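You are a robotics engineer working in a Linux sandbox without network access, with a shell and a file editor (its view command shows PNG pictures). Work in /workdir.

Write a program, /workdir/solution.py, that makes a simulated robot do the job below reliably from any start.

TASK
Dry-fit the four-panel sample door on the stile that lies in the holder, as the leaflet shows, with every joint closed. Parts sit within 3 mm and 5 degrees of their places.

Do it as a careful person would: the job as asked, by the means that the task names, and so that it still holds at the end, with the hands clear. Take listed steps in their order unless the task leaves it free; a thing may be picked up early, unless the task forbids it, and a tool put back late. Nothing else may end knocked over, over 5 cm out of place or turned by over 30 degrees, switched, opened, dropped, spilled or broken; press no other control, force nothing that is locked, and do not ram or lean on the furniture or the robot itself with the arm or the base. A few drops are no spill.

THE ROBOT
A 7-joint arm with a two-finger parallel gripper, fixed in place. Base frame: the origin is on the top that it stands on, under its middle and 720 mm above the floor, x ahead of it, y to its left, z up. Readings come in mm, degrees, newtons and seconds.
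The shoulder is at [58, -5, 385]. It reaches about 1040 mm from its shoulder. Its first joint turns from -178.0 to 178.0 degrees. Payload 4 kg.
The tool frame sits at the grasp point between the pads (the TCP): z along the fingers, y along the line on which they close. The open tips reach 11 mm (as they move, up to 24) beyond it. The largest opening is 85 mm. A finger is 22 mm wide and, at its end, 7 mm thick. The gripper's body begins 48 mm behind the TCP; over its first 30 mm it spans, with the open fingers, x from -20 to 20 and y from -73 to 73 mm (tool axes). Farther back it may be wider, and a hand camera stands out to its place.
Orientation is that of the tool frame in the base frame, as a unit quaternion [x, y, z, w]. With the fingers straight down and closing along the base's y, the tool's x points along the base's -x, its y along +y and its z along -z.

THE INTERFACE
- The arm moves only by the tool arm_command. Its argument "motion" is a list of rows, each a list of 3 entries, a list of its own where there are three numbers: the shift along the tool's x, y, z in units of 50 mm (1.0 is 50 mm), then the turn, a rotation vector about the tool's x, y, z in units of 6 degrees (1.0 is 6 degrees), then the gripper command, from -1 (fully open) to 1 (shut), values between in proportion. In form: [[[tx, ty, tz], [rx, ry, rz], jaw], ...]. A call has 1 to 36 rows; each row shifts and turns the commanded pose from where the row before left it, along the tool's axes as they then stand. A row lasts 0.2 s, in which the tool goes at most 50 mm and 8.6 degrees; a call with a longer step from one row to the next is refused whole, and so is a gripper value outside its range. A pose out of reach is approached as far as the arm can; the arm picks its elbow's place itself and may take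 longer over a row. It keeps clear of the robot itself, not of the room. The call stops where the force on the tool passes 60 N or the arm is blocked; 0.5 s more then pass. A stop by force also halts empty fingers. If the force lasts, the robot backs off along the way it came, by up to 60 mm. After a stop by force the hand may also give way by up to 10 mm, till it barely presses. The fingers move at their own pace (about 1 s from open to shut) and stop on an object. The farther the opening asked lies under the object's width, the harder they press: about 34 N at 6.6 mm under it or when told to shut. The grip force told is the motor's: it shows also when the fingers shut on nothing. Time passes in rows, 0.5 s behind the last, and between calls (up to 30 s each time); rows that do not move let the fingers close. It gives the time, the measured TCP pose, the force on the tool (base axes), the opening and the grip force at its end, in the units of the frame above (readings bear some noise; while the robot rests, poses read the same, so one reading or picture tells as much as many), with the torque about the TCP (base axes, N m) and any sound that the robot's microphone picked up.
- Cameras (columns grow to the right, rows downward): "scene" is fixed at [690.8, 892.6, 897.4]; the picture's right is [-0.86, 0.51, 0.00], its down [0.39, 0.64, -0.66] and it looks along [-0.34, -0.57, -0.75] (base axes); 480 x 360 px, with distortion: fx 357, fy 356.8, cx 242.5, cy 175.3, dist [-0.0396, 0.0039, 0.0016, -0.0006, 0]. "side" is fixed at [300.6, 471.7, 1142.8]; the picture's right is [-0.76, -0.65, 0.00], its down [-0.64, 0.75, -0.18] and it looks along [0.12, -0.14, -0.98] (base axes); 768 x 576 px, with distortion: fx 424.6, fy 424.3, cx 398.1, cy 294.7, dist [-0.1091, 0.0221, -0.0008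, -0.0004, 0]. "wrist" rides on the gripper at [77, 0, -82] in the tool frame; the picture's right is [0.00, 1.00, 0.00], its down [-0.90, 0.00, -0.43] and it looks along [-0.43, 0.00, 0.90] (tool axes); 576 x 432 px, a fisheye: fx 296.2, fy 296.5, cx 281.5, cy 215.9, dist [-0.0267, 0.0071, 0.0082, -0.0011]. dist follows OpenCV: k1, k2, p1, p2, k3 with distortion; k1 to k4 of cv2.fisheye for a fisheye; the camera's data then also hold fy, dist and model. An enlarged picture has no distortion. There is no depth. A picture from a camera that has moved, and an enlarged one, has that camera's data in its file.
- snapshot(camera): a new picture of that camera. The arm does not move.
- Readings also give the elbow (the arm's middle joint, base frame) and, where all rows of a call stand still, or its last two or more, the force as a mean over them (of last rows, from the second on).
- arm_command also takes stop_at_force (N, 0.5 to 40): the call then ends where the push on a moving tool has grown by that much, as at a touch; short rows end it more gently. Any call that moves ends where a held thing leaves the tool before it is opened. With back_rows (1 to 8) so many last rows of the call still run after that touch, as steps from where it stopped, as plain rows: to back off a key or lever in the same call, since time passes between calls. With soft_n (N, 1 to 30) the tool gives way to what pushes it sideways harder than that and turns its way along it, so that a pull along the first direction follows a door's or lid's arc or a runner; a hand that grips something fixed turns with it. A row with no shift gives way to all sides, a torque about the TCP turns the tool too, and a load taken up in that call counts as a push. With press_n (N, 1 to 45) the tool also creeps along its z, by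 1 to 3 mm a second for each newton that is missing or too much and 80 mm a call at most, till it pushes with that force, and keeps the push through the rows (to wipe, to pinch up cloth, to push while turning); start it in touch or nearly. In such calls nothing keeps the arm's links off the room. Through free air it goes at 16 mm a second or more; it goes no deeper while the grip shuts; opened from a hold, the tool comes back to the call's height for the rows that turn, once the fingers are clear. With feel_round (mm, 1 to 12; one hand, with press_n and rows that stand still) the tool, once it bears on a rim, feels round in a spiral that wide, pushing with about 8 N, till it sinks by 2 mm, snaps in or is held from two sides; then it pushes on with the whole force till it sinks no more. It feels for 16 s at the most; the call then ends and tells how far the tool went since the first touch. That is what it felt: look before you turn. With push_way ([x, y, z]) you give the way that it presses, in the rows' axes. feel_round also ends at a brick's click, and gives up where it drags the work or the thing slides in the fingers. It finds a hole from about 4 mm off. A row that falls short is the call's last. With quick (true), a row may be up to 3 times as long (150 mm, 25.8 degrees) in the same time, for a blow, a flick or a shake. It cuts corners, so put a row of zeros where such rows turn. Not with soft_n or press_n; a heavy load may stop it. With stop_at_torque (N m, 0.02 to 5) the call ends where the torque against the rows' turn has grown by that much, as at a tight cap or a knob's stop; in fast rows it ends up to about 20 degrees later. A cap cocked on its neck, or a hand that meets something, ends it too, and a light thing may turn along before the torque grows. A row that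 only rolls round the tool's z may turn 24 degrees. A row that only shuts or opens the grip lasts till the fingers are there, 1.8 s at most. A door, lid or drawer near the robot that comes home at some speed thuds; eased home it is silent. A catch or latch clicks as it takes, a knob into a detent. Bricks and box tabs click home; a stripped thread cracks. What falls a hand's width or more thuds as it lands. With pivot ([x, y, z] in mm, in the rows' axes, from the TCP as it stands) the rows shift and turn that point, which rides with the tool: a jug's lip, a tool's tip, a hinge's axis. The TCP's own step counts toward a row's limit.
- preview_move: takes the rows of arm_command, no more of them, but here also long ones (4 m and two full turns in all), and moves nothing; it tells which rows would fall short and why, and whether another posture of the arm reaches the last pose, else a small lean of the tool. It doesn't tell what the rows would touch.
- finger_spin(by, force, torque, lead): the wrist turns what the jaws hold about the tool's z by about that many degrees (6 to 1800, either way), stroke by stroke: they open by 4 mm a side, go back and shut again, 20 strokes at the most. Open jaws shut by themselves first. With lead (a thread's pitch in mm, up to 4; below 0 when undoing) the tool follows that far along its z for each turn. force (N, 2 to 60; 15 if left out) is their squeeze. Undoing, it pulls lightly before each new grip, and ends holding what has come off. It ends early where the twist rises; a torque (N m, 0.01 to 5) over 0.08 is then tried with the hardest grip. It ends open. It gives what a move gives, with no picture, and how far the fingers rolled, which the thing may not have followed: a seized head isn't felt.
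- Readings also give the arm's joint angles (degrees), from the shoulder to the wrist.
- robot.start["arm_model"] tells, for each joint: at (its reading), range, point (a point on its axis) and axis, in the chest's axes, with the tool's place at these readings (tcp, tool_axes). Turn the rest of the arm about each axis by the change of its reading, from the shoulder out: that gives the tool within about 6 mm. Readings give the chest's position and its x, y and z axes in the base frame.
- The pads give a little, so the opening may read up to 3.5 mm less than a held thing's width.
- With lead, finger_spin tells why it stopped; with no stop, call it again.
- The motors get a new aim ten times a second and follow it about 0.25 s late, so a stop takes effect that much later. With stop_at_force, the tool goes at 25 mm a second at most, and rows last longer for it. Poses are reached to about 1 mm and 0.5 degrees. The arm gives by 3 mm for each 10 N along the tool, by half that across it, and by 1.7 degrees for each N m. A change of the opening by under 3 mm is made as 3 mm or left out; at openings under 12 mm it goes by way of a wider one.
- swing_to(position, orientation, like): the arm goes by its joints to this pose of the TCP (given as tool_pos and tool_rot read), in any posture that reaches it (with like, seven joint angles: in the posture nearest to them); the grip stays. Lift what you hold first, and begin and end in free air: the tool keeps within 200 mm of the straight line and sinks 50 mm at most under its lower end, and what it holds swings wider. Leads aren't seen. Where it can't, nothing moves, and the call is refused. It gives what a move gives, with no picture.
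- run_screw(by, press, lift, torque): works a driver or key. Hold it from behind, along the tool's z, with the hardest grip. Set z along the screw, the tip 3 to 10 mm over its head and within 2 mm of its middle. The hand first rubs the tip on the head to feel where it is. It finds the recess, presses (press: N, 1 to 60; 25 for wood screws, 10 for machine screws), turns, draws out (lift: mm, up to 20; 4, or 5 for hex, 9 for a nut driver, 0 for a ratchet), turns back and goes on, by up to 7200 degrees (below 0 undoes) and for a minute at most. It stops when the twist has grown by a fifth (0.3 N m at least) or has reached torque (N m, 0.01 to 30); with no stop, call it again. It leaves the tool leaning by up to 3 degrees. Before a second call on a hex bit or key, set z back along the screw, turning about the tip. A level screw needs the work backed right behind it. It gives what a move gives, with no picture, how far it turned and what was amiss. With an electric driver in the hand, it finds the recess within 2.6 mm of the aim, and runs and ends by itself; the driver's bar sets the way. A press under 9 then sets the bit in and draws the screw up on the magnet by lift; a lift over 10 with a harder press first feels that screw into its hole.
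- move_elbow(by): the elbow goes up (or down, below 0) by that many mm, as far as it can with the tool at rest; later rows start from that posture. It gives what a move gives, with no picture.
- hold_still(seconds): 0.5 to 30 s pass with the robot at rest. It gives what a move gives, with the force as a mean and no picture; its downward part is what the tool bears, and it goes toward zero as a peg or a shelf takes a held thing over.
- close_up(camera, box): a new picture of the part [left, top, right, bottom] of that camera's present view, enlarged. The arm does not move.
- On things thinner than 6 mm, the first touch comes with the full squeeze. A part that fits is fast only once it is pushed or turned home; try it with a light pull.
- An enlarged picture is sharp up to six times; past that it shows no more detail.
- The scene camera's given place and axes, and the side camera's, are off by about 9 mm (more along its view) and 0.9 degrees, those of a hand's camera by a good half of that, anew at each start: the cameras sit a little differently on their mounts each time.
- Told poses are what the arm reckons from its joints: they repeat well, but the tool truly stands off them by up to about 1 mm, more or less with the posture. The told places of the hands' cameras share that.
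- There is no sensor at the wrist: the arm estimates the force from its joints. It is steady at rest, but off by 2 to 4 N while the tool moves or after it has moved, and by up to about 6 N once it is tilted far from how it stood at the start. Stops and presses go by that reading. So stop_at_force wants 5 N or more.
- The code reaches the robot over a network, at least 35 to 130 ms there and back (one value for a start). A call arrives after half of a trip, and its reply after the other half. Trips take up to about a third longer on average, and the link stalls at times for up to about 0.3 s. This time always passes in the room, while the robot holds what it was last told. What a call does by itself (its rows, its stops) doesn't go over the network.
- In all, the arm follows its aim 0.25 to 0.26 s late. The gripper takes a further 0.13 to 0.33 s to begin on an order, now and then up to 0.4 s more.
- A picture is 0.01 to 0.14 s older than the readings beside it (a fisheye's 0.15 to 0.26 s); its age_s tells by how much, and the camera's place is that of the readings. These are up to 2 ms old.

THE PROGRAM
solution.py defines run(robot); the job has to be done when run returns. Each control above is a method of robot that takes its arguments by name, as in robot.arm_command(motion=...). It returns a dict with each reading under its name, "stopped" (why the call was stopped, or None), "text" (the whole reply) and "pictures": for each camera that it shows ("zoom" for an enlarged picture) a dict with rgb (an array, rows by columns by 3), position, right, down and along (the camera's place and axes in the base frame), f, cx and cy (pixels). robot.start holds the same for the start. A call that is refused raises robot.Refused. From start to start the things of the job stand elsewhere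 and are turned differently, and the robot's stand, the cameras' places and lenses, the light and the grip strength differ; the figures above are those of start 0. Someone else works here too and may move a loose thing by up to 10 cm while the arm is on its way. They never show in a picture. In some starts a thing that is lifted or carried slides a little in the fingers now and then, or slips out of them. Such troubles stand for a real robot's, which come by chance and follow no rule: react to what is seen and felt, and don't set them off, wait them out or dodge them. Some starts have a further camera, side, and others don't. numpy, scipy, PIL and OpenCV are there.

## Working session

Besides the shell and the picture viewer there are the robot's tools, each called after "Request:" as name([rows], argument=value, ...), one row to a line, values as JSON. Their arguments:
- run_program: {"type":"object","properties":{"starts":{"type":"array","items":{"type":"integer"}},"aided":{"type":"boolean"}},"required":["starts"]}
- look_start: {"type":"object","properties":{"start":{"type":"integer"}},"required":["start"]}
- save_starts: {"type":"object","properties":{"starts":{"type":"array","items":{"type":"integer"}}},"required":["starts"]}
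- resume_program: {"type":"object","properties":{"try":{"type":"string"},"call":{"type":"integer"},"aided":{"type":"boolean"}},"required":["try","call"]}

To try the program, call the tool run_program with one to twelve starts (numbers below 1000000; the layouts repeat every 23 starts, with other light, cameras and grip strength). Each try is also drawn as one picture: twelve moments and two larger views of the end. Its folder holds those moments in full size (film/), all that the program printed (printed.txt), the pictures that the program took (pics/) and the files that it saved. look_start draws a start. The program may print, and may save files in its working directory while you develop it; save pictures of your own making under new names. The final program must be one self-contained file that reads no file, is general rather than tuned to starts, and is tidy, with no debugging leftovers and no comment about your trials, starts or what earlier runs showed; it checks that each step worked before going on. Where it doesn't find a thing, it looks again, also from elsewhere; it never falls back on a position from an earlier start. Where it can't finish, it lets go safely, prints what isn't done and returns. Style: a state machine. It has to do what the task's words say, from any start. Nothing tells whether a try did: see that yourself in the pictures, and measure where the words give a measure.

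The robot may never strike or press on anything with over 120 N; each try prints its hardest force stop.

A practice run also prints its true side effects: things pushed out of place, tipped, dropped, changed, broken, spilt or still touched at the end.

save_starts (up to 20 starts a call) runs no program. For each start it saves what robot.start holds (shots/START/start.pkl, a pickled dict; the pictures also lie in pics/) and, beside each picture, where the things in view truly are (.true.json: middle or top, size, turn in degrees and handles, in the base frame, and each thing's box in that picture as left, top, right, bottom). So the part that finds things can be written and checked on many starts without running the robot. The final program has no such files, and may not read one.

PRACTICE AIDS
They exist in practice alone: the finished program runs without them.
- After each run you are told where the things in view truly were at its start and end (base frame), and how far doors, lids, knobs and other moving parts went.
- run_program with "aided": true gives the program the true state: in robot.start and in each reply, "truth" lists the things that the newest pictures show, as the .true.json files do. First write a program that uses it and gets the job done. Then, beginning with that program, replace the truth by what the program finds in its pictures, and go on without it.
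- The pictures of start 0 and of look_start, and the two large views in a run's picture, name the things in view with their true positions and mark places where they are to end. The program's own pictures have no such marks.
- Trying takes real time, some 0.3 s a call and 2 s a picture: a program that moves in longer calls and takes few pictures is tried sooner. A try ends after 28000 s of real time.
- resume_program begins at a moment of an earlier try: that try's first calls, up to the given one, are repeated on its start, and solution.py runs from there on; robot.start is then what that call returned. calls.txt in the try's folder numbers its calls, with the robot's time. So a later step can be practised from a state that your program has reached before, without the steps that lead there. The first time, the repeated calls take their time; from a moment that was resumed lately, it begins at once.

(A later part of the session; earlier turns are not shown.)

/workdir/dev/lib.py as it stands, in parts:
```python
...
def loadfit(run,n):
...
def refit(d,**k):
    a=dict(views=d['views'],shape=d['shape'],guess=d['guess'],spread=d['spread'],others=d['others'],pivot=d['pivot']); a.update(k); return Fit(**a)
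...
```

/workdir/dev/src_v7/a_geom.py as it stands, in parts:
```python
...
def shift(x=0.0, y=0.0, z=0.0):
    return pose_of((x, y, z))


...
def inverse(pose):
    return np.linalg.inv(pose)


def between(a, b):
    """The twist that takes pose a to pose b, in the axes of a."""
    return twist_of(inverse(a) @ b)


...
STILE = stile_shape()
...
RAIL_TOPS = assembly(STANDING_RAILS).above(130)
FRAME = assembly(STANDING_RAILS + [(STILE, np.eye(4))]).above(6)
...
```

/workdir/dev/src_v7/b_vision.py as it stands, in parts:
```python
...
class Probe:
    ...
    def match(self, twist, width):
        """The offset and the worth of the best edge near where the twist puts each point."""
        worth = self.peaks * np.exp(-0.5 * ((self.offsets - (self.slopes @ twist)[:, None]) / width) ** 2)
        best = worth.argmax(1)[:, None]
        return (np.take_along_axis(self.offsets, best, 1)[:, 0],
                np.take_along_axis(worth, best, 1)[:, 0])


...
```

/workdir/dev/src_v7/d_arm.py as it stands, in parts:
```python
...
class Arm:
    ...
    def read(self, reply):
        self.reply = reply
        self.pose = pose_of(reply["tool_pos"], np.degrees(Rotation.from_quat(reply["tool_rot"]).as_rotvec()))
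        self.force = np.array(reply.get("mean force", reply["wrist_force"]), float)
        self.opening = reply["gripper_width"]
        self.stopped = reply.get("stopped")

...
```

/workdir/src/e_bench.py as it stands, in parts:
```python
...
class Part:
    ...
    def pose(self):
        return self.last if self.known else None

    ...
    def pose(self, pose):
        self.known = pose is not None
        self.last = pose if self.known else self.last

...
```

```bash
cd /workdir; cat > dev/t48.py <<'E'
exec(open('/workdir/dev/off.py').read())
def groups(run):
    G=[];seen=set()
    for l in open(f'runs/{run}/log.txt'):
        if l.startswith('=='):
            w=l.split(); st=w[1]; name=' '.join(w[2:6])
            if st=='ALIGN' and name not in seen and w[3] in('panel','muntin'): seen.add(name); G.append([name,[],0]); rec=True
            else: rec=False
        if l.startswith('   fit') and rec: G[-1][1].append(int(l.split('#')[1]))
        if l.startswith('BLOCKED') and G and G[-1][0]==name: G[-1][2]+=1
    return G
for run in sys.argv[1:]:
  for name,ns,blk in groups(run):
    D=[loadfit(run,n) for n in ns]
    A=[d for d in D if d['shape'] is RAIL_TOPS and d['views'][0].size[0]==480]; J=[d for d in D if len(d['views'])==2]
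    if not A or not J: continue
    a,j=A[0],J[0]
    foot=shift(z=j['shape'].low[2])
    out=f'{run} {name} blk {blk} joint-wrist {between(j["guess"]@foot,j["pose"]@foot)[[0,1,4]]}'
    for shape,spread in ((FRAME,(1.5,1.5,1.5,0.5,0.3,0.3)),(FRAME,(1.5,1.5,0.6,0.5,0.05,0.05))):
        others=[o for o in a['others'] if o[0] is not STILE]
        f=refit(a,spread=spread,shape=shape,others=others)
        v=j['views'][1]; keep=v.pose
        v.pose=a['guess']@inverse(f.pose)@a['pose']@inverse(a['guess'])@keep
        g=refit(j); v.pose=keep
        out+=f' | rot {between(a["guess"],f.pose)[3:]} -> {between(j["guess"]@foot,g.pose@foot)[[0,1,4]]}'
    print(out)
E
python3 dev/t48.py 034_start23 034_start31 034_start27 031_start30 033_start23 | cut -c1-230
```

```text
034_start23 short panel (step 3) blk 4 joint-wrist [-0.13  0.17  0.01] | rot [-0.72  0.06  0.37] -> [-0.33  0.13 -0.02] | rot [-0.58 -0.01  0.08] -> [-0.41  0.14  0.  ]
034_start23 long panel (step 3) blk 9 joint-wrist [ 1.94  0.24 -0.49] | rot [-0.71 -0.01  0.02] -> [ 1.17  0.05 -0.58] | rot [-0.71 -0.01  0.01] -> [ 1.16  0.06 -0.57]
034_start23 short muntin (step 4) blk 3 joint-wrist [0.08 0.   0.23] | rot [-0.7   0.07  0.27] -> [ 0.   -0.03  0.2 ] | rot [-0.59 -0.01  0.06] -> [-0.    0.01  0.23]
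034_start23 long muntin (step 4) blk 0 joint-wrist [ 0.08  0.08 -0.17] | rot [-0.53 -0.11 -0.08] -> [ 0.2   0.03 -0.16] | rot [-0.59 -0.04 -0.02] -> [ 0.2   0.05 -0.19]
034_start23 short panel (step 5) blk 0 joint-wrist [-0.92  0.11 -0.3 ] | rot [-0.47 -0.04  0.1 ] -> [-0.59  0.13 -0.3 ] | rot [-0.48 -0.03  0.03] -> [-0.58  0.13 -0.31]
034_start23 long panel (step 5) blk 0 joint-wrist [-0.53  0.01 -0.15] | rot [-0.43 -0.1  -0.1 ] -> [-0.07 -0.07 -0.04] | rot [-0.54 -0.03 -0.03] -> [-0.08 -0.07 -0.05]
034_start31 short panel (step 3) blk 1 joint-wrist [-1.56  0.24 -0.54] | rot [ 0.03 -0.15 -0.  ] -> [-1.67  0.24 -0.64] | rot [ 0.06 -0.03 -0.01] -> [-0.23 -0.28 -0.12]
034_start31 long panel (step 3) blk 4 joint-wrist [ 4.33 -0.29 -4.43] | rot [-0.02 -0.11  0.12] -> [ 4.37 -0.29 -4.52] | rot [-0.01 -0.05  0.08] -> [ 4.31 -0.29 -4.41]
034_start31 short muntin (step 4) blk 0 joint-wrist [0.09 0.   0.28] | rot [-0.02 -0.18  0.  ] -> [ 0.12 -0.03  0.25] | rot [ 0.01 -0.03 -0.01] -> [ 0.1  -0.01  0.29]
034_start31 long muntin (step 4) blk 0 joint-wrist [-0.01  0.03 -0.03] | rot [ 0.07 -0.03  0.12] -> [ 0.09  0.06 -0.04] | rot [ 0.06 -0.01  0.06] -> [ 0.06  0.06 -0.04]
034_start31 short panel (step 5) blk 0 joint-wrist [-0.24 -0.14 -0.16] | rot [ 0.04 -0.15  0.06] -> [-0.16 -0.12 -0.12] | rot [ 0.08 -0.03  0.03] -> [-0.14 -0.13 -0.15]
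034_start31 long panel (step 5) blk 0 joint-wrist [-0.05  0.04 -0.19] | rot [ 0.12 -0.13  0.13] -> [-0.07  0.02 -0.38] | rot [ 0.12 -0.05  0.09] -> [-0.08  0.02 -0.21]
034_start27 short panel (step 3) blk 0 joint-wrist [-0.16  0.26 -0.26] | rot [0.27 0.01 0.22] -> [-0.16  0.18 -0.23] | rot [ 0.23 -0.02  0.15] -> [-0.17  0.2  -0.24]
034_start27 long panel (step 3) blk 0 joint-wrist [ 0.24  0.24 -0.04] | rot [ 0.23 -0.05  0.19] -> [ 0.18  0.24 -0.06] | rot [ 0.26 -0.04  0.15] -> [ 0.13  0.22 -0.02]
034_start27 short muntin (step 4) blk 0 joint-wrist [0.01 0.09 0.03] | rot [ 0.14 -0.04  0.13] -> [0.04 0.01 0.06] | rot [ 0.11 -0.04  0.09] -> [0.02 0.04 0.05]
034_start27 long muntin (step 4) blk 0 joint-wrist [ 0.01  0.15 -0.07] | rot [ 0.19 -0.05  0.14] -> [ 0.03  0.1  -0.08] | rot [ 0.18 -0.04  0.11] -> [ 0.03  0.09 -0.06]
034_start27 short panel (step 5) blk 0 joint-wrist [ 0.02  0.11 -0.22] | rot [ 0.23 -0.03  0.15] -> [-0.06  0.06 -0.14] | rot [ 0.19 -0.04  0.1 ] -> [-0.04  0.08 -0.16]
034_start27 long panel (step 5) blk 0 joint-wrist [-0.16 -0.12  0.  ] | rot [ 0.09 -0.08  0.1 ] -> [-0.17 -0.12  0.03] | rot [ 0.08 -0.05  0.08] -> [-0.15 -0.12  0.01]
031_start30 long panel (step 3) blk 28 joint-wrist [ 0.35 -0.2  -0.17] | rot [ 0.1  -0.14  0.05] -> [ 0.14 -0.13 -0.32] | rot [ 0.13 -0.06  0.04] -> [ 0.16 -0.11 -0.2 ]
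033_start23 short panel (step 3) blk 2 joint-wrist [ 0.07 -0.15 -0.03] | rot [-0.27 -0.07  0.04] -> [-0.06 -0.14 -0.08] | rot [-0.24 -0.04  0.02] -> [-0.03 -0.15 -0.07]
033_start23 long panel (step 3) blk 4 joint-wrist [ 1.28  0.12 -0.32] | rot [-0.4  -0.04 -0.02] -> [ 0.9   0.09 -0.42] | rot [-0.43 -0.01  0.  ] -> [ 0.9   0.09 -0.41]
033_start23 short muntin (step 4) blk 0 joint-wrist [ 0.09 -0.22  0.19] | rot [-0.55  0.03  0.08] -> [ 0.01 -0.2   0.19] | rot [-0.48 -0.    0.01] -> [ 0.01 -0.19  0.19]
033_start23 long muntin (step 4) blk 0 joint-wrist [-0.03  0.11 -0.14] | rot [-0.29 -0.07  0.01] -> [ 0.05  0.11 -0.1 ] | rot [-0.32 -0.03  0.01] -> [ 0.04  0.11 -0.15]
033_start23 short panel (step 5) blk 0 joint-wrist [-0.44  0.12 -0.29] | rot [-0.39 -0.02 -0.01] -> [-0.23  0.12 -0.24] | rot [-0.42 -0.01 -0.01] -> [-0.22  0.13 -0.25]
033_start23 long panel (step 5) blk 0 joint-wrist [-0.66 -0.06 -0.11] | rot [-0.23 -0.04 -0.01] -> [-0.4  -0.04 -0.06] | rot [-0.27 -0.01 -0.  ] -> [-0.4  -0.04 -0.08]
```

```bash
cd /workdir; awk '/== APPROACH long panel \(step 3\)/{p=1} /== LOWER long panel \(step 3\)/{p=0} p' runs/034_start31/log.txt | grep -v "steer" | cut -c1-175 | sed 's/sup \[.*\] score/score/' | head -64
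```

```text
== APPROACH long panel (step 3) 393.1 [20.8, 40.4, 0.8, 89.0, -10.7, 79.6, -15.5]
plan 19.2 [ 33.   0.  24. 174.  -0.  47.] 1 16.0 open 32.0 aside 0 short 0 seat [264. 355.  79.  -0.   0. -90.] tilts 30.2297236009954 30.00523156629975
swing [79.21 31.92  0.   81.21 -6.74 37.08 11.71] [78.0, 32.0, -1.7, 81.0, -5.4, 37.1, 10.9] None [ 0.59  0.31  0.3   0.03 -0.06  0.08]
   fit [-0.77 -1.18  1.98 -0.41 -0.02  0.05] score 0.9 #68
== GRASP long panel (step 3) 402.4 [77.3, 36.0, -2.8, 86.9, -5.5, 27.3, 11.6]
   fit [ 0.15 -0.06  0.14  0.08 -0.01 -0.02] score 0.94 #69
opening 15.9 force [ 0.07  0.33 -0.81] off [ 0.6   0.29 -0.15 -0.05 -0.    0.  ]
   fit [-0.08  0.37 -0.02 -0.63  0.   -0.02] score 0.9 #70
   in hand [-0.53  0.67 -0.45 -0.58 -0.    0.  ]
== CARRY long panel (step 3) 418.3 [77.3, 56.7, -4.0, 83.7, -3.8, 9.8, 11.6]
elbow 38.10983085651526 [81.1, 36.7, 23.5, 85.6, 1.7, 85.8, -149.1] None [ 0.45  0.11 -0.47  0.02 -0.08 -0.16]
== ALIGN long panel (step 3) 429.8 [81.1, 36.7, 23.5, 85.6, 1.7, 85.8, -149.1]
   fit [ 0.12 -1.09  0.43  0.42  0.96 -0.06] score 0.88 #71
   in hand [-0.41 -0.42 -0.01 -0.17  0.96 -0.06]
   fit [ 0.44  0.1  -1.21  0.03 -0.03 -0.01] score 0.96 #72
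   fit [ 1.01  0.09 -0.48 -0.02 -0.05  0.1 ] score 0.95 #73
   fit [ 0.35  0.07  1.55  0.14  0.61 -0.03] score 0.88 #74
   fit [ 1.61 -0.27 -5.82 -0.04 -4.43  0.16] score 0.92 #75
   in hand [ 1.41 -0.62 -4.33 -0.06 -2.85  0.07]
== ENTER long panel (step 3) 431.9 [80.4, 35.6, 23.3, 87.8, 0.8, 82.3, -148.4]
BLOCKED at [ -0.45   0.14 146.4   -0.02   0.59   0.16] 148.0 [-0.06  0.6   2.95]
== ALIGN long panel (step 3) 442.9 [80.6, 35.1, 23.5, 87.1, 0.9, 83.6, -148.4]
   fit [-0.96 -0.31  2.22 -0.05  0.72  0.05] score 0.88 #76
   in hand [ 0.34 -0.93 -2.16 -0.11 -2.13  0.11]
   fit [ 0.56  0.06 -1.36 -0.03 -0.03 -0.01] score 0.92 #77
   fit [ 1.01  0.09 -0.47 -0.02 -0.05  0.1 ] score 0.95 #78
   fit [ 0.41  0.19  1.63 -0.04  0.19 -0.  ] score 0.91 #79
   fit [ 0.91 -0.22 -3.52  0.01 -0.92  0.04] score 0.91 #80
   in hand [ 1.72 -0.96 -4.01 -0.14 -2.86  0.15]
== ENTER long panel (step 3) 446.2 [80.4, 35.6, 23.4, 87.7, 0.6, 82.3, -148.5]
   fit [-0.45  0.18  2.85 -0.05  0.29 -0.05] score 0.84 #81
   fit [ 0.53 -0.1  -2.67  0.08 -0.3  -0.03] score 0.89 #82
   in hand [ 1.77 -0.89 -3.83 -0.11 -2.87  0.07]
   higher end -0.7 [ -0.62   0.06 146.25   0.17   0.73  -0.11]
BLOCKED at [ -0.62   0.06 146.25   0.17   0.73  -0.11] 148.0 [ 0.23 -0.11  2.79]
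== ALIGN long panel (step 3) 457.7 [79.7, 34.9, 22.1, 87.2, 1.4, 83.4, -149.3]
   fit [-1.46  0.1   2.43  0.12  0.93  0.07] score 0.89 #83
   in hand [ 0.19 -0.78 -1.48  0.01 -1.94  0.14]
   fit [ 0.52  0.03 -1.35 -0.05 -0.03 -0.01] score 0.96 #84
   fit [ 1.06  0.08 -0.46 -0.02 -0.05  0.1 ] score 0.95 #85
   fit [ 0.21  0.22  1.48 -0.06  0.44 -0.02] score 0.83 #86
   fit [ 0.94 -0.16 -3.46  0.08 -1.08  0.03] score 0.91 #87
   in hand [ 1.38 -0.72 -3.42  0.03 -2.57  0.16]
== ENTER long panel (step 3) 459.8 [79.4, 35.6, 22.0, 87.6, 1.3, 82.3, -149.2]
BLOCKED at [ -1.35   0.94 146.4    0.17   0.54  -0.14] 148.0 [-0.5   0.12  2.77]
== ALIGN long panel (step 3) 470.7 [79.6, 35.4, 22.2, 86.7, 1.4, 83.8, -149.0]
   fit [-0.81 -0.17  0.84  0.1   0.58 -0.05] score 0.87 #88
   in hand [ 0.54 -0.89 -2.62  0.13 -2.    0.11]
   fit [ 0.22 -0.14 -1.44 -0.04 -0.03 -0.  ] score 0.92 #89
   fit [ 1.12  0.05 -0.43 -0.02 -0.05  0.11] score 0.95 #90
   fit [ 0.19  0.04  1.2  -0.02  0.15 -0.01] score 0.87 #91
   fit [ 0.49 -0.21 -2.13 -0.04 -0.37  0.09] score 0.9 #92
   in hand [ 1.24 -1.06 -3.53  0.07 -2.22  0.19]
== ENTER long panel (step 3) 472.8 [79.7, 35.9, 22.1, 87.3, 1.2, 82.8, -149.2]
BLOCKED at [ -0.74  -0.82 146.26   0.11   0.64  -0.05] 148.0 [-0.74  0.25  2.41]
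== ALIGN long panel (step 3) 484.1 [79.7, 35.5, 22.2, 86.4, 1.3, 84.3, -149.0]
   fit [-0.85  0.48  0.92 -0.03  0.75 -0.01] score 0.86 #93
   in hand [ 0.36 -0.58 -2.65  0.04 -1.46  0.18]
   fit [ 0.51 -0.04 -1.49 -0.03 -0.03 -0.01] score 0.88 #94
   fit [ 1.1   0.08 -0.46 -0.02 -0.05  0.1 ] score 0.94 #95
   fit [ 0.21  0.01  2.23 -0.09  0.42  0.05] score 0.88 #96
   fit [ 0.88 -0.11 -2.99  0.09 -1.02  0.02] score 0.93 #97
   in hand [ 1.45 -0.68 -3.38  0.04 -2.06  0.25]
== ENTER long panel (step 3) 486.2 [79.5, 36.1, 22.2, 87.0, 1.2, 83.1, -149.0]
```

```bash
cd /workdir; python3 - <<'P'
import glob,re,os
n=0
for d in sorted(glob.glob('runs/0[1-3]*')):
    f=d+'/log.txt'
    if not os.path.exists(f) or int(d[5:8])<22: continue
    cur=[];name=''
    for l in open(f):
        if l.startswith('== APPROACH'): name=' '.join(l.split()[2:6]); cur=[]
        if l.startswith('plan'): g=l[l.index('['):l.index(']')+1]; g=' '.join(g.split())
        if l.startswith('BLOCKED'):
            v=[float(x) for x in re.findall(r'-?[\d.]+',l)]; cur.append('%.0f:%+.1f/%.0fN'%(v[6],v[4],v[9]))
        if l.startswith(('== LOWER','== PARK','== RECOVER')):
            n+=l.startswith('== LOWER')
            if cur: print(d[5:],name,g,' '.join(cur[:7]),len(cur),l.split()[1]); cur=[]
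print(n)
P
```

```text
023_start0 short panel (step 3) [ 25. 0. 26. 178. -0. 23.] 148:+1.2/3N 148:+1.5/3N 148:-0.0/10N 3 LOWER
023_start2 long panel (step 3) [ 33. 0. 24. 174. -0. 47.] 148:-0.7/9N 1 LOWER
024_start10 long panel (step 5) [ 34. 0. 27. 179. -0. 16.] 64:+0.8/3N 1 LOWER
024_start3 short panel (step 3) [ 25. 0. 26. 178. -0. 23.] 148:+1.4/4N 1 LOWER
024_start6 long muntin (step 4) [ 29. 0. 17. 179. 0. -19.] 86:-0.2/8N 1 LOWER
024_start6 short panel (step 5) [ 11. 0. 27. 179. -0. 16.] 64:+1.6/5N 1 LOWER
024_start7 long muntin (step 4) [ 29. 0. 17. 179. 0. -19.] 86:-0.7/8N 86:-0.6/9N 2 LOWER
024_start9 long panel (step 3) [ -4. 0. 27. 179. -0. 16.] 148:+0.6/7N 148:+1.4/7N 148:+1.5/4N 148:+0.5/6N 4 LOWER
024_start9 top stile (step 6) [ 6. -0. 16. -0. -165. -0.] 16:+0.3/7N 1 LOWER
025_start1 long panel (step 3) [ 33. 0. 24. 174. -0. 47.] 148:+1.0/4N 1 LOWER
028_start29 narrow rail (step 2) [ -7. 0. 17. 166. -0. 69.] 24:-0.3/6N 24:-0.0/7N 24:-0.1/6N 24:+0.1/4N 24:+0.1/5N 24:+0.3/6N 24:-0.1/6N 11 PARK
028_start29 narrow rail (step 2) [ 0. 0. 58. -112. 112. 28.] 24:-0.3/6N 24:-0.1/7N 24:-0.3/6N 24:-0.3/5N 24:-0.3/6N 24:-0.4/7N 24:-0.2/7N 11 PARK
029_start27 long panel (step 3) [ 33. 0. 24. 174. -0. 47.] 148:+1.5/0N 1 LOWER
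030_start30 long panel (step 5) [-12. 0. 24. 174. -0. 47.] 64:+2.3/5N 1 LOWER
031_start30 long panel (step 3) [ 33. 0. 24. 174. -0. 47.] 148:+1.6/3N 148:+1.9/4N 148:+1.7/2N 148:+1.7/3N 148:+1.5/3N 148:+1.7/4N 148:+1.6/3N 11 PARK
031_start30 long panel (step 3) [ 33. 0. 24. 174. -0. 47.] 148:+1.6/3N 148:+1.9/3N 148:-0.1/14N 148:+1.8/3N 148:+1.7/3N 148:+1.6/4N 148:+1.5/3N 11 PARK
032_start25 long panel (step 3) [ 33. 0. 24. 174. -0. 47.] 148:-28.4/4N 1 LOWER
032_start25 top stile (step 6) [ 10. -0. 14. -0. -155. -0.] 16:+0.3/7N 1 RECOVER
032_start28 long panel (step 3) [ 33. 0. 24. 174. -0. 47.] 148:+1.4/4N 1 LOWER
032_start28 long muntin (step 4) [ 29. 0. 17. 179. 0. -19.] 86:-0.5/8N 1 LOWER
033_start23 short panel (step 3) [ 25. 0. 26. 178. -0. 23.] 148:+0.7/3N 148:+2.4/3N 2 LOWER
033_start23 long panel (step 3) [ 16. 0. 26. 177. -0. 31.] 148:+1.7/2N 148:+0.6/3N 148:+1.6/4N 148:+0.7/2N 4 LOWER
033_start23 top stile (step 6) [ 12. -0. 13. -0. -150. -0.] 24:-0.0/9N 24:+0.0/9N 24:+0.0/10N 24:+0.1/10N 24:+0.0/11N 24:+0.0/8N 24:+0.0/7N 11 PARK
033_start23 top stile (step 6) [ 6. -0. 16. -0. -165. -0.] 24:+0.1/6N 24:+0.0/8N 24:-0.1/8N 24:-0.0/8N 24:-0.0/8N 24:+0.1/9N 24:+0.0/7N 11 PARK
033_start27 lock rail (step 2) [ 0. 0. 58. -112. 112. 28.] 24:+0.2/15N 1 LOWER
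034_start23 short panel (step 3) [ 25. 0. 26. 178. -0. 23.] 148:+0.8/5N 148:+2.4/4N 148:+2.7/4N 148:+2.4/4N 4 LOWER
034_start23 long panel (step 3) [ 16. 0. 26. 177. -0. 31.] 148:+2.1/3N 148:+1.9/4N 148:+0.6/3N 148:+0.0/10N 148:+1.9/4N 148:+4.7/3N 148:+0.5/3N 9 LOWER
034_start23 short muntin (step 4) [ 18. 0. 17. 178. -0. 23.] 86:+0.6/4N 86:+0.6/6N 78:-0.4/8N 3 LOWER
034_start25 top stile (step 6) [ 12. -0. 13. -0. -150. -0.] 16:+0.5/3N 16:+0.7/7N 16:+0.3/8N 16:+0.6/8N 16:+0.4/4N 16:+0.4/4N 6 PARK
034_start25 top stile (step 6) [ 8. -0. 15. -0. -160. -0.] 16:+0.2/4N 16:+0.5/7N 24:+0.3/6N 24:+0.1/7N 24:+1.0/-2N 24:-0.8/-1N 6 PARK
034_start25 top stile (step 6) [ 6. -0. 16. -0. -165. -0.] 16:+0.3/5N 16:+0.1/8N 16:-0.3/8N 3 RECOVER
034_start25 top stile (step 6) [ 12. -0. 13. -0. -150. -0.] 24:-0.9/-0N 16:+0.0/4N 2 PARK
034_start31 short panel (step 3) [ 25. 0. 26. 178. -0. 23.] 148:-0.0/13N 1 LOWER
034_start31 long panel (step 3) [ 33. 0. 24. 174. -0. 47.] 148:+0.6/3N 148:+0.7/3N 148:+0.5/3N 148:+0.6/2N 4 LOWER
399
```

```bash
cd /workdir; awk '/INDUCE top/{p=1} p' runs/034_start25/log.txt | grep -E "^(==|plan|found|BLOCKED|INDUCE|groove|SHORT|no plan|gap|drag|still)" | grep -v "== \(ALIGN\|ENTER\|CHOOSE\|HUNT\|GRASP\|APPROACH\|RELEASE\|LOWER\)" | sed 's/top stile (step 6)//; s/\[[-0-9., ]*,[-0-9., ]*\]//' | tr -s ' ' | cut -c1-150
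```

```text
INDUCE 2
SHORT [-10.2 -95.7 74.8 0.9 0. -1.9] [-1.03 -3.03 -3.3 ] INDUCED DROP at row 2
== RECOVER 869.2 
== SURVEY 876.8 
found [ 315.2 -101.1 28.9 -48. 116. -87.6] 0.8916574789905626 [0.59 0.83 0.92 0.86 0.91 0.74] #148
groove 0.0
no plan [ 315. -101. 29. 100. 41. 31.]
== SURVEY 985.0 
found [ 345.4 -123.8 17.5 -65.6 -27.2 39.2] 0.9852125693160814 [0.72 0.95 1. 0.99 1. 0.86] #151
groove 2.7333134009539872
plan 85.9 [ 42. -18. -0. 49. -94. -94.] 2 40.0 open 64.0 aside 0 short 0.0 spot [ 195. -395. 212. -101. -42. -101.] tilts 57.471306991237704 34.999999
groove 1.4239267738774202
== CARRY 1103.1 
plan 14.1 [ 12. -0. 13. -0. -150. -0.] 1 26.0 open 42.0 aside 0 short 0 seat [307. -67. 212. 0. -0. 45.] tilts 60.142944794489644 29.990629915033654
groove -1.9200252765472214e-07
== CARRY 1153.3 
INDUCE 1
SHORT [ 263.3 -144.4 132. -40.5 3.7 -164.5] [ 0.56 -5.07 -2.72] INDUCED DROP at row 1
== RECOVER 1157.4 
== CARRY 1161.5 
BLOCKED at [-0.29 -0.52 15.88 -0.11 0.46 -0.06] 16.3 [-0.86 -3.36 3.49]
BLOCKED at [ 0.14 -0.36 15.96 -0.29 0.7 -0.15] 16.3 [-0.93 -3.91 6.91]
BLOCKED at [ 0.35 0.76 16.29 0.16 0.34 0.12] 16.3 [ 0.91 -4.34 7.79]
BLOCKED at [ 0.03 -1.21 16.36 -0.05 0.61 -0.01] 16.3 [-2.11 -4.71 8.09]
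BLOCKED at [ 1.17 -0.22 15.75 -0.15 0.42 0.07] 16.3 [-1.07 -3.99 4.27]
BLOCKED at [-0.5 0.18 15.04 -0.32 0.37 -0.07] 16.3 [ 0.43 -2.47 3.59]
== PARK 1367.0 
== CARRY 1367.0 
plan 9.1 [ 10. -0. 14. -0. -155. -0.] 1 26.0 open 42.0 aside 0 short 0 seat [307. -67. 212. 0. -0. 45.] tilts 24.65879285129862 24.99063013655136
== SURVEY 1405.8 
found [ 241.3 -362. 20.4 0.3 -0.9 -135.2] 0.9619221768441065 [0.97 0.97 1. 0.97 0.99 0.95] #206
groove 13.690063377461183
plan 9.9 [ 8. -0. 15. -0. -160. -0.] 1 26.0 open 42.0 aside 0 short 0 seat [307. -67. 212. 0. -0. 45.] tilts 20.05951808756628 19.990630460442414
groove 21.989799804075012
== CARRY 1542.5 
BLOCKED at [-0.83 0.28 15.42 -0.06 0.23 -0.01] 16.3 [-0.96 -3.36 4.07]
BLOCKED at [ 0.24 -0.7 15.97 -0.33 0.54 -0.12] 16.3 [-0.66 -2.59 6.72]
BLOCKED at [-0.09 1.14 23.93 -0.44 0.28 -0.04] 24.3 [-0.28 -3.17 6.16]
BLOCKED at [-0.18 -2.2 24.15 0.13 0.15 -0.08] 24.3 [ 0.15 -1.97 6.82]
BLOCKED at [ 1.64 0.53 21.1 -0.36 1.01 0.02] 24.3 [ 0.2 -3.01 -1.55]
BLOCKED at [-1.71 -0.68 21.01 -0.65 -0.78 -0.07] 24.3 [-1.22 -4.01 -0.78]
== PARK 1708.9 
== CARRY 1708.9 
plan 6.0 [ 6. -0. 16. -0. -165. -0.] 1 26.0 open 42.0 aside 0 short 0 seat [307. -67. 212. 0. -0. 45.] tilts 15.113090686245211 14.990630989452248
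groove 24.374787853400537
== CARRY 1746.2 
BLOCKED at [ 0.03 -0.38 15.54 -0.06 0.27 0.05] 16.3 [ 0.24 -3.53 5.38]
BLOCKED at [-0.1 -0.4 16.29 0.14 0.12 0.03] 16.3 [ 0.46 -3.26 8.33]
BLOCKED at [ 0.22 0.31 16.22 -0.03 -0.27 0.26] 16.3 [-0.24 -3.86 8.31]
SHORT [-88.5 81.8 -21.8 -0.3 -0.4 -0.2] [-0.7 -1.2 -1.3] stopped in row 3: the held thing left the tool; the commanded pose is now the measured one
== RECOVER 1868.8 
== SURVEY 1876.0 
found [246. -10.5 12.6 -42.9 104.3 -98.6] 0.9889772713976646 [0.95 0.97 0.99 0.99 0.97 0.95] #276
groove -0.05921212017245417
no plan [246. -10. 13. 88. 36. 34.]
== MAKE_ROOM 1943.0 
== DRAG 1943.0 
drag [306. 49. 49. 166. 69. 0.] [363. 106. 49. 166. 69. 0.]
dragged [-21.91 0.3 -0.33 0.11 0.04 -0.25] [0.2 0.1 2.8] stopped in row 14: the force on the tool changed by as much as was asked; the commanded pose 
== SURVEY 1977.3 
found [270.8 15.4 14.1 88.6 36.5 34.3] 0.9852269088903548 [0.89 0.91 0.99 0.99 0.97 0.88] #279
groove -0.18006711058269798
no plan [271. 15. 14. 89. 37. 34.]
== SURVEY 2048.7 
== SURVEY 2174.8 
== SURVEY 2289.1 
found [270.8 15.1 13.5 -42.9 104.2 -98.3] 0.9958818569197635 [0.98 0.98 1. 1. 0.99 0.98] #290
groove -0.6790122121099282
no plan [271. 15. 14. 88. 36. 34.]
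== MAKE_ROOM 2379.0 
== DRAG 2379.0 
drag [274. 19. 52. 161. 67. -17.] [314. 88. 52. 161. 67. -17.]
dragged [-1.61 1.02 1.33 -0.01 0.06 0.1 ] [-1.2 -4.4 4.1] None
== SURVEY 2416.8 
found [308.8 79.6 12.1 -44. 103.3 -97.3] 0.9002532261164531 [0.63 0.87 0.9 0.92 0.91 0.89] #293
groove -14.739672030316704
plan 89.8 [ 66. -18. -0. 49. -94. -94.] 2 40.0 open 64.0 aside 0 short 0.0 spot [ 171. -419. 212. -101. -42. -101.] tilts 54.881077874584705 34.999999
groove 0.0
== CARRY 2526.8 
plan 14.2 [ 12. -0. 13. -0. -150. -0.] 1 26.0 open 42.0 aside 0 short 0 seat [307. -67. 212. 0. -0. 45.] tilts 60.426559299111844 29.990629915033654
groove -3.0636962744523544e-08
== CARRY 2579.2 
BLOCKED at [-0.15 -1.46 21.18 0.47 -0.91 -0.06] 24.3 [ 1.48 -2.37 -0.5 ]
BLOCKED at [ 0.74 -0.26 15.87 0.06 0.04 0.19] 16.3 [-0.92 -1.91 4.35]
== PARK 2668.2 
== CARRY 2668.2 
plan 9.8 [ 10. -0. 14. -0. -155. -0.] 1 26.0 open 42.0 aside 0 short 0 seat [307. -67. 212. 0. -0. 45.] tilts 24.789758114415772 24.99063013655136
groove 5.6549776181601406
== CARRY 2724.2 
== INSPECT 2769.6 
gap [1.8 1.2] 
== PRESS 2801.0 
== INSPECT 2829.8 
gap [2.3 1.5] -0.0
== CLEAR 2851.9 
```

```bash
cd /workdir; ls runs/034_start25/pics | tail -5; ls runs/034_start25/pics | grep -c true; head -5 runs/034_start25/calls.txt | cut -c1-200
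```

```text
995_zoom.png
997_zoom.json
997_zoom.png
999_zoom.json
999_zoom.png
0
1 0.1 s snapshot
2 5.4 s arm_command
3 5.4 s snapshot
4 6.4 s arm_command
5 13.7 s swing_to
```

```bash
cd /workdir; awk '/== CARRY top stile \(step 6\) 1161/{p=1} /== PARK/{p=0} p' runs/034_start25/log.txt | grep -v steer | sed 's/top stile (step 6)//' | tr -s ' '| cut -c1-170 | head -26; echo; awk '/== CARRY top stile \(step 6\) 2724/{p=1} /== RELEASE/{p=0} p' runs/034_start25/log.txt | grep -v steer | tr -s ' '| cut -c1-170 | head -24
```

```text
== CARRY 1161.5 [-27.1, 30.8, 2.3, 117.0, 58.5, 70.3, 22.6]
== ALIGN 1169.2 [18.1, 22.7, 13.4, 116.1, 15.4, 66.4, -149.0]
 fit [ 0.49 0.11 -3.61 -0. -3.01 -0.36] sup [1. 1. 1. 1. 1. 1.] seen [ 0. 113. 100. 112. 43. 49.] score 1.0 #159
 in hand [-0.19 0.06 -3.91 -0.12 -3.26 -0.05]
 fit [ 1.32 -0.87 0.35 -0.04 -0.12 -0.03] sup [0.74 0.92 0.98 0.93 0.8 0.93] seen [104. 146. 106. 125. 58. 82.] score 0.83 #160
 fit [ 1.62 -0.53 0.11 -0.01 0.05 0.16] sup [0.89 0.9 0.96 0.91 0.94 0.93] seen [ 71. 206. 59. 151. 27. 129.] score 0.91 #161
 fit [ 0.04 0.81 -0.67 -0.03 -0.19 -0.03] sup [1. 1. 1. 1. 1. 1.] seen [ 0. 113. 99. 112. 44. 50.] score 1.0 #162
 fit [0.5 0.2 0.7 0.56 0.06 0.01] sup [0.05 0.85 0.64 0.89 0.47 0.61] seen [ 40. 189. 195. 173. 84. 191.] score 0.71 #163
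 in hand [-0.11 0.87 -4.58 -0.15 -3.45 -0.08]
== ENTER 1181.8 [19.4, 25.5, 13.8, 115.0, 15.8, 67.6, -150.1]
 fit [-0.01 -0.08 0.36 0. 0.03 0.02] sup [1. 1. 1. 1. 1. 1.] seen [ 0. 113. 99. 112. 44. 50.] score 1.0 #164
 fit [-0.03 0.2 0.82 0.59 -0.09 0. ] sup [0.14 0.89 0.74 0.91 0.58 0.69] seen [ 40. 187. 192. 172. 83. 194.] score 0.79 #165
 in hand [-0.21 1. -3.4 0.45 -3.51 -0.04]
 higher end -2.13 [-0.33 0.62 21.97 0.47 -0.05 -0.05]
BLOCKED at [-0.29 -0.52 15.88 -0.11 0.46 -0.06] 16.3 [-0.86 -3.36 3.49]
== ALIGN 1195.4 [19.0, 24.9, 12.6, 114.7, 16.6, 68.5, -151.3]
 fit [ 0.08 -0.86 0.56 0.03 -0.39 -0.05] sup [0.99 0.97 0.97 0.97 0.99 0.99] seen [ 0. 114. 110. 113. 49. 50.] score 0.97 #166
 in hand [-0.17 0.14 -2.84 0.48 -3.89 -0.1 ]
 fit [ 1.36 -0.93 -0.37 -0.05 -0.16 0.03] sup [0.74 0.96 0.99 0.97 0.79 0.97] seen [102. 146. 107. 125. 57. 80.] score 0.87 #167
 fit [ 1.62 -0.52 0.13 -0.01 0.05 0.15] sup [0.91 0.92 0.96 0.93 0.95 0.93] seen [ 71. 206. 59. 151. 27. 129.] score 0.92 #168
 fit [-0.1 0.72 -0.58 -0.03 0.5 0.04] sup [1. 1. 1. 1. 1. 1.] seen [ 0. 113. 112. 113. 50. 50.] score 1.0 #169
 fit [ 1. -0.03 0.08 -0.1 -0.13 0.01] sup [0.07 0.86 0.68 0.9 0.51 0.63] seen [ 41. 189. 201. 173. 87. 189.] score 0.73 #170
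 in hand [ 0.77 0.84 -3.28 0.34 -3.53 -0.05]
== ENTER 1210.7 [19.3, 25.7, 13.4, 115.3, 16.3, 67.3, -151.0]
 fit [-0.03 -0. -0.06 0. 0.14 -0.1 ] sup [1. 1. 1. 1. 1. 1.] seen [ 0. 113. 110. 113. 49. 50.] score 1.0 #171
 fit [-1.08 -0.07 0.22 -0.17 -0.11 -0.01] sup [0.24 0.89 0.72 0.91 0.57 0.68] seen [ 41. 188. 198. 172. 85. 192.] score 0.78 #172

== CARRY top stile (step 6) 2724.2 [-40.6, 51.3, 22.6, 119.6, 46.1, 9.7, -125.7]
== ALIGN top stile (step 6) 2729.8 [2.5, 18.5, -2.9, 118.2, 18.3, 64.1, -151.4]
 fit [-0. 0.05 -0.17 -0. 0. 0.04] sup [1. 1. 1. 1. 1. 1.] seen [ 0. 113. 100. 112. 35. 39.] score 1.0 #319
 in hand [ 0.58 0.25 -1.16 -0.06 0.25 0.02]
 fit [ 1.38 -0.8 -0.4 -0.06 -0.08 0.02] sup [0.58 0.9 0.9 0.91 0.59 0.91] seen [104. 130. 106. 114. 64. 72.] score 0.77 #320
 fit [ 1.54 -0.32 0.03 0. 0.04 0.12] sup [0.86 0.86 0.94 0.87 0.91 0.91] seen [ 70. 191. 53. 141. 26. 121.] score 0.87 #321
 fit [-0.04 0.8 -0.2 -0.04 0.21 -0. ] sup [0.94 0.98 0.98 0.98 1. 1. ] seen [ 0. 132. 113. 130. 35. 40.] score 0.98 #322
 fit [-0.87 0.04 0.23 0.11 -0.18 0.01] sup [0.99 0.99 1. 0.99 1. 1. ] seen [ 41. 198. 190. 183. 83. 167.] score 0.99 #323
 in hand [-0.33 1.09 -1.13 0.02 0.29 0.02]
== ENTER top stile (step 6) 2750.5 [3.4, 19.7, -1.8, 118.9, 18.2, 62.1, -151.8]
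 fit [-0.01 -0.27 0.21 0.01 0.08 -0.08] sup [1. 1. 1. 1. 1. 1.] seen [ 0. 113. 102. 112. 35. 39.] score 1.0 #324
 fit [ 0.22 -0.02 0.14 -0.14 -0.16 0.02] sup [1. 1. 1. 1. 1. 1.] seen [ 40. 181. 188. 165. 82. 164.] score 1.0 #325
 in hand [-0.13 0.8 -0.78 -0.11 0.22 -0.03]
 higher end -2.86 [ 0.74 -0.63 21.14 -0.01 -0.08 -0.09]
 fit [-0.02 0.08 0.07 -0. 0.11 -0.04] sup [1. 1. 1. 1. 1. 1.] seen [ 0. 116. 100. 114. 34. 40.] score 1.0 #326
 fit [-0.2 0.08 0.16 0.22 -0.12 0.01] sup [0.96 1. 0.99 1. 0.99 0.99] seen [ 40. 183. 188. 168. 82. 160.] score 0.99 #327
 in hand [-0.35 0.97 -0.54 0.11 0.2 -0.06]
 higher end -2.81 [ 0.86 0.04 13.29 0.11 -0.06 -0.09]
== LOWER top stile (step 6) 2762.9 [3.9, 22.5, -1.3, 120.8, 19.0, 57.7, -153.4]
seated at [ 0.29 -0.19 0.33 0.2 0.17 -0.07] [-1.39 -3.8 7.04] None
```

```bash
cd /workdir; python3 - <<'P'
import glob,re,os
for d in sorted(glob.glob('runs/0[1-3]*')):
    f=d+'/log.txt'
    if not os.path.exists(f) or int(d[5:8])<14: continue
    pr=open(d+'/printed.txt').read() if os.path.exists(d+'/printed.txt') else ''
    ev=[l for l in pr.split('\n') if re.match(r'[A-Z_]+:',l)]
    L=[l.split() for l in open(f) if l.startswith('==')]
    R=[' '.join(L[i-1][1:4])+'@'+[w for w in L[i] if re.fullmatch(r'\d+\.\d',w)][0] for i in range(1,len(L)) if L[i][1]=='RECOVER']
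    s=[r for r,e in zip(R,ev) if 'left the tool' in e or 'slipped' in e]
    print(d[5:].replace('_start',':'),'I' if 'INDUCED' in pr else '',s or '','' if 'is fitted' in pr else 'FAIL',end=' | ')
P
```

```text
019:1   FAIL | 019:4   FAIL | 020:1    | 020:4    | 021:0    | 021:2    | 021:3  ['GRASP short muntin@360.3', 'CARRY short panel@555.2'] FAIL | 021:5    | 023:0    | 023:2    | 024:10  ['CARRY top stile@656.3'] FAIL | 024:11    | 024:3  ['CARRY short muntin@428.6', 'CARRY top stile@734.7'] FAIL | 024:6    | 024:7    | 024:8    | 024:9    | 025:1 I   | 025:2 I   | 025:4 I  FAIL | 025:5 I   | 027:24 I  FAIL | 027:25 I  FAIL | 027:27 I  FAIL | 027:28 I  FAIL | 028:24 I  FAIL | 028:25 I ['GRASP narrow rail@254.5'] FAIL | 028:27 I  FAIL | 028:29 I  FAIL | 029:25 I  FAIL | 029:27 I ['GRASP lock rail@297.6', 'GRASP top stile@2216.4']  | 029:29 I  FAIL | 029:30 I ['CARRY long panel@1366.8', 'CARRY long panel@1534.0'] FAIL | 030:30    | 031:29 I   | 031:30 I  FAIL | 031:31 I ['CARRY short panel@1587.2']  | 031:32 I   | 032:25 I ['CARRY short panel@418.6', 'ALIGN top stile@2827.7'] FAIL | 032:28 I   | 032:30 I ['CARRY top stile@1680.8']  | 032:33 I ['GRASP short panel@657.6', 'CARRY short panel@785.6', 'CARRY short panel@2139.1'] FAIL | 033:23 I  FAIL | 033:26 I  FAIL | 033:27 I ['CARRY narrow rail@131.3']  | 033:34 I   | 034:23 I   | 034:24  ['CARRY short panel@312.9'] FAIL | 034:25 I ['GRASP short panel@622.0', 'ALIGN top stile@1868.8']  | 034:27 I ['CARRY long muntin@581.0']  | 034:29 I ['GRASP long panel@385.9'] FAIL | 034:31 I  FAIL | 
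```

```bash
cd /workdir; python3 - <<'P'
import glob,re,os
for d in sorted(glob.glob('runs/0[2-3]*')):
    f=d+'/log.txt'
    if not os.path.exists(f): continue
    pend=None
    for l in open(f):
        if l.startswith('=='):
            w=l.split()
            if w[1]=='RECOVER' and w[2]=='top':
                if pend: print(d[5:],pend,'-> not found')
                pend=prev
            prev=' '.join(w[1:2]+w[6:7]); 
            if w[1]=='CARRY' and pend: print(d[5:],pend,'-> carried on'); pend=None
        if l.startswith('INDUCE'): prev+=' induced@'+l.split()[-1]
        if l.startswith('found') and pend: print(d[5:],pend,'->',' '.join(l.split()[1:5])); pend=None
    if pend: print(d[5:],pend,'-> not found')
P
```

```text
024_start10 CARRY 654.8 -> [390.9 316.5 12.5 64.
024_start3 CARRY 733.4 -> [333.4 273.2 18.4 54.5
025_start1 CARRY 737.8 induced@1 -> [370. 286.4 19.9 0.2
025_start2 CARRY 810.4 induced@2 -> [ 402.6 -180.8 19.4
025_start5 CARRY 777.2 induced@0 -> [ 370.7 -137.3 19.9
029_start25 CARRY 1633.7 induced@1 -> [ 341.4 -124.7 19.
029_start25 APPROACH 1902.0 -> not found
029_start25 APPROACH 1928.6 -> not found
029_start25 APPROACH 1973.2 -> not found
029_start25 APPROACH 2019.9 -> not found
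029_start25 APPROACH 2061.6 -> not found
029_start25 APPROACH 2094.6 -> not found
029_start25 APPROACH 2141.2 -> not found
029_start25 APPROACH 2184.8 -> not found
029_start25 APPROACH 2224.7 -> not found
029_start25 APPROACH 2255.6 -> not found
029_start25 APPROACH 2299.3 -> not found
029_start25 APPROACH 2342.6 -> not found
029_start25 APPROACH 2383.3 -> not found
029_start25 APPROACH 2413.4 -> not found
029_start25 APPROACH 2459.3 -> not found
029_start25 APPROACH 2505.6 -> not found
029_start25 APPROACH 2546.3 -> not found
029_start25 APPROACH 2576.7 -> not found
029_start25 APPROACH 2621.3 -> not found
029_start25 APPROACH 2666.6 -> not found
029_start25 APPROACH 2706.2 -> not found
029_start25 APPROACH 2737.2 -> not found
029_start25 APPROACH 2782.6 -> not found
029_start25 APPROACH 2826.0 -> not found
029_start25 APPROACH 2865.8 -> not found
029_start25 APPROACH 2896.9 -> not found
029_start27 CARRY 1284.3 induced@2 -> carried on
029_start27 GRASP 2206.6 -> carried on
031_start29 CARRY 1956.4 induced@0 -> [357. 261.2 20.4 -5.
032_start25 CARRY 2678.8 induced@4 -> [ 245.1 -347.3 19.4
032_start25 ALIGN 2824.8 -> [254.6 -18.7 20.5 0.5
032_start30 CARRY 1365.2 induced@2 -> [ 359.9 -112.7 18.6
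032_start30 CARRY 1679.0 -> [ 375. -157.1 19.2
032_start33 CARRY 2586.8 induced@3 -> [295.5 285.1 37.7 -98.5
032_start33 SURVEY 2677.0 -> not found
032_start33 RECOVER 2680.7 -> not found
032_start33 RECOVER 2686.0 -> not found
032_start33 RECOVER 2691.2 -> [300.5 291.3 30.7 -75.7
033_start23 CARRY 1075.2 induced@1 -> [454.1 296.1 13.3 -66.6
033_start26 CARRY 1561.4 induced@2 -> not found
033_start27 CARRY 933.8 induced@4 -> [346.2 259.7 19.7 0.1
034_start23 CARRY 1063.7 induced@2 -> [364.7 294.4 19.6 0.1
034_start23 CARRY 1179.4 induced@6 -> [378.6 302.3 12.6 63.1
034_start25 CARRY 864.4 induced@2 -> [ 315.2 -101.1 28.9
034_start25 CARRY 1153.3 induced@1 -> carried on
034_start25 ALIGN 1866.0 -> [246. -10.5 12.6 -42.9
034_start27 CARRY 924.5 induced@3 -> [367.7 259.4 19.6 0.1
034_start27 CARRY 1034.6 induced@1 -> [366.1 259.3 18.9 -0.
034_start29 CARRY 926.3 induced@3 -> not found
034_start31 CARRY 866.2 induced@6 -> not found
```

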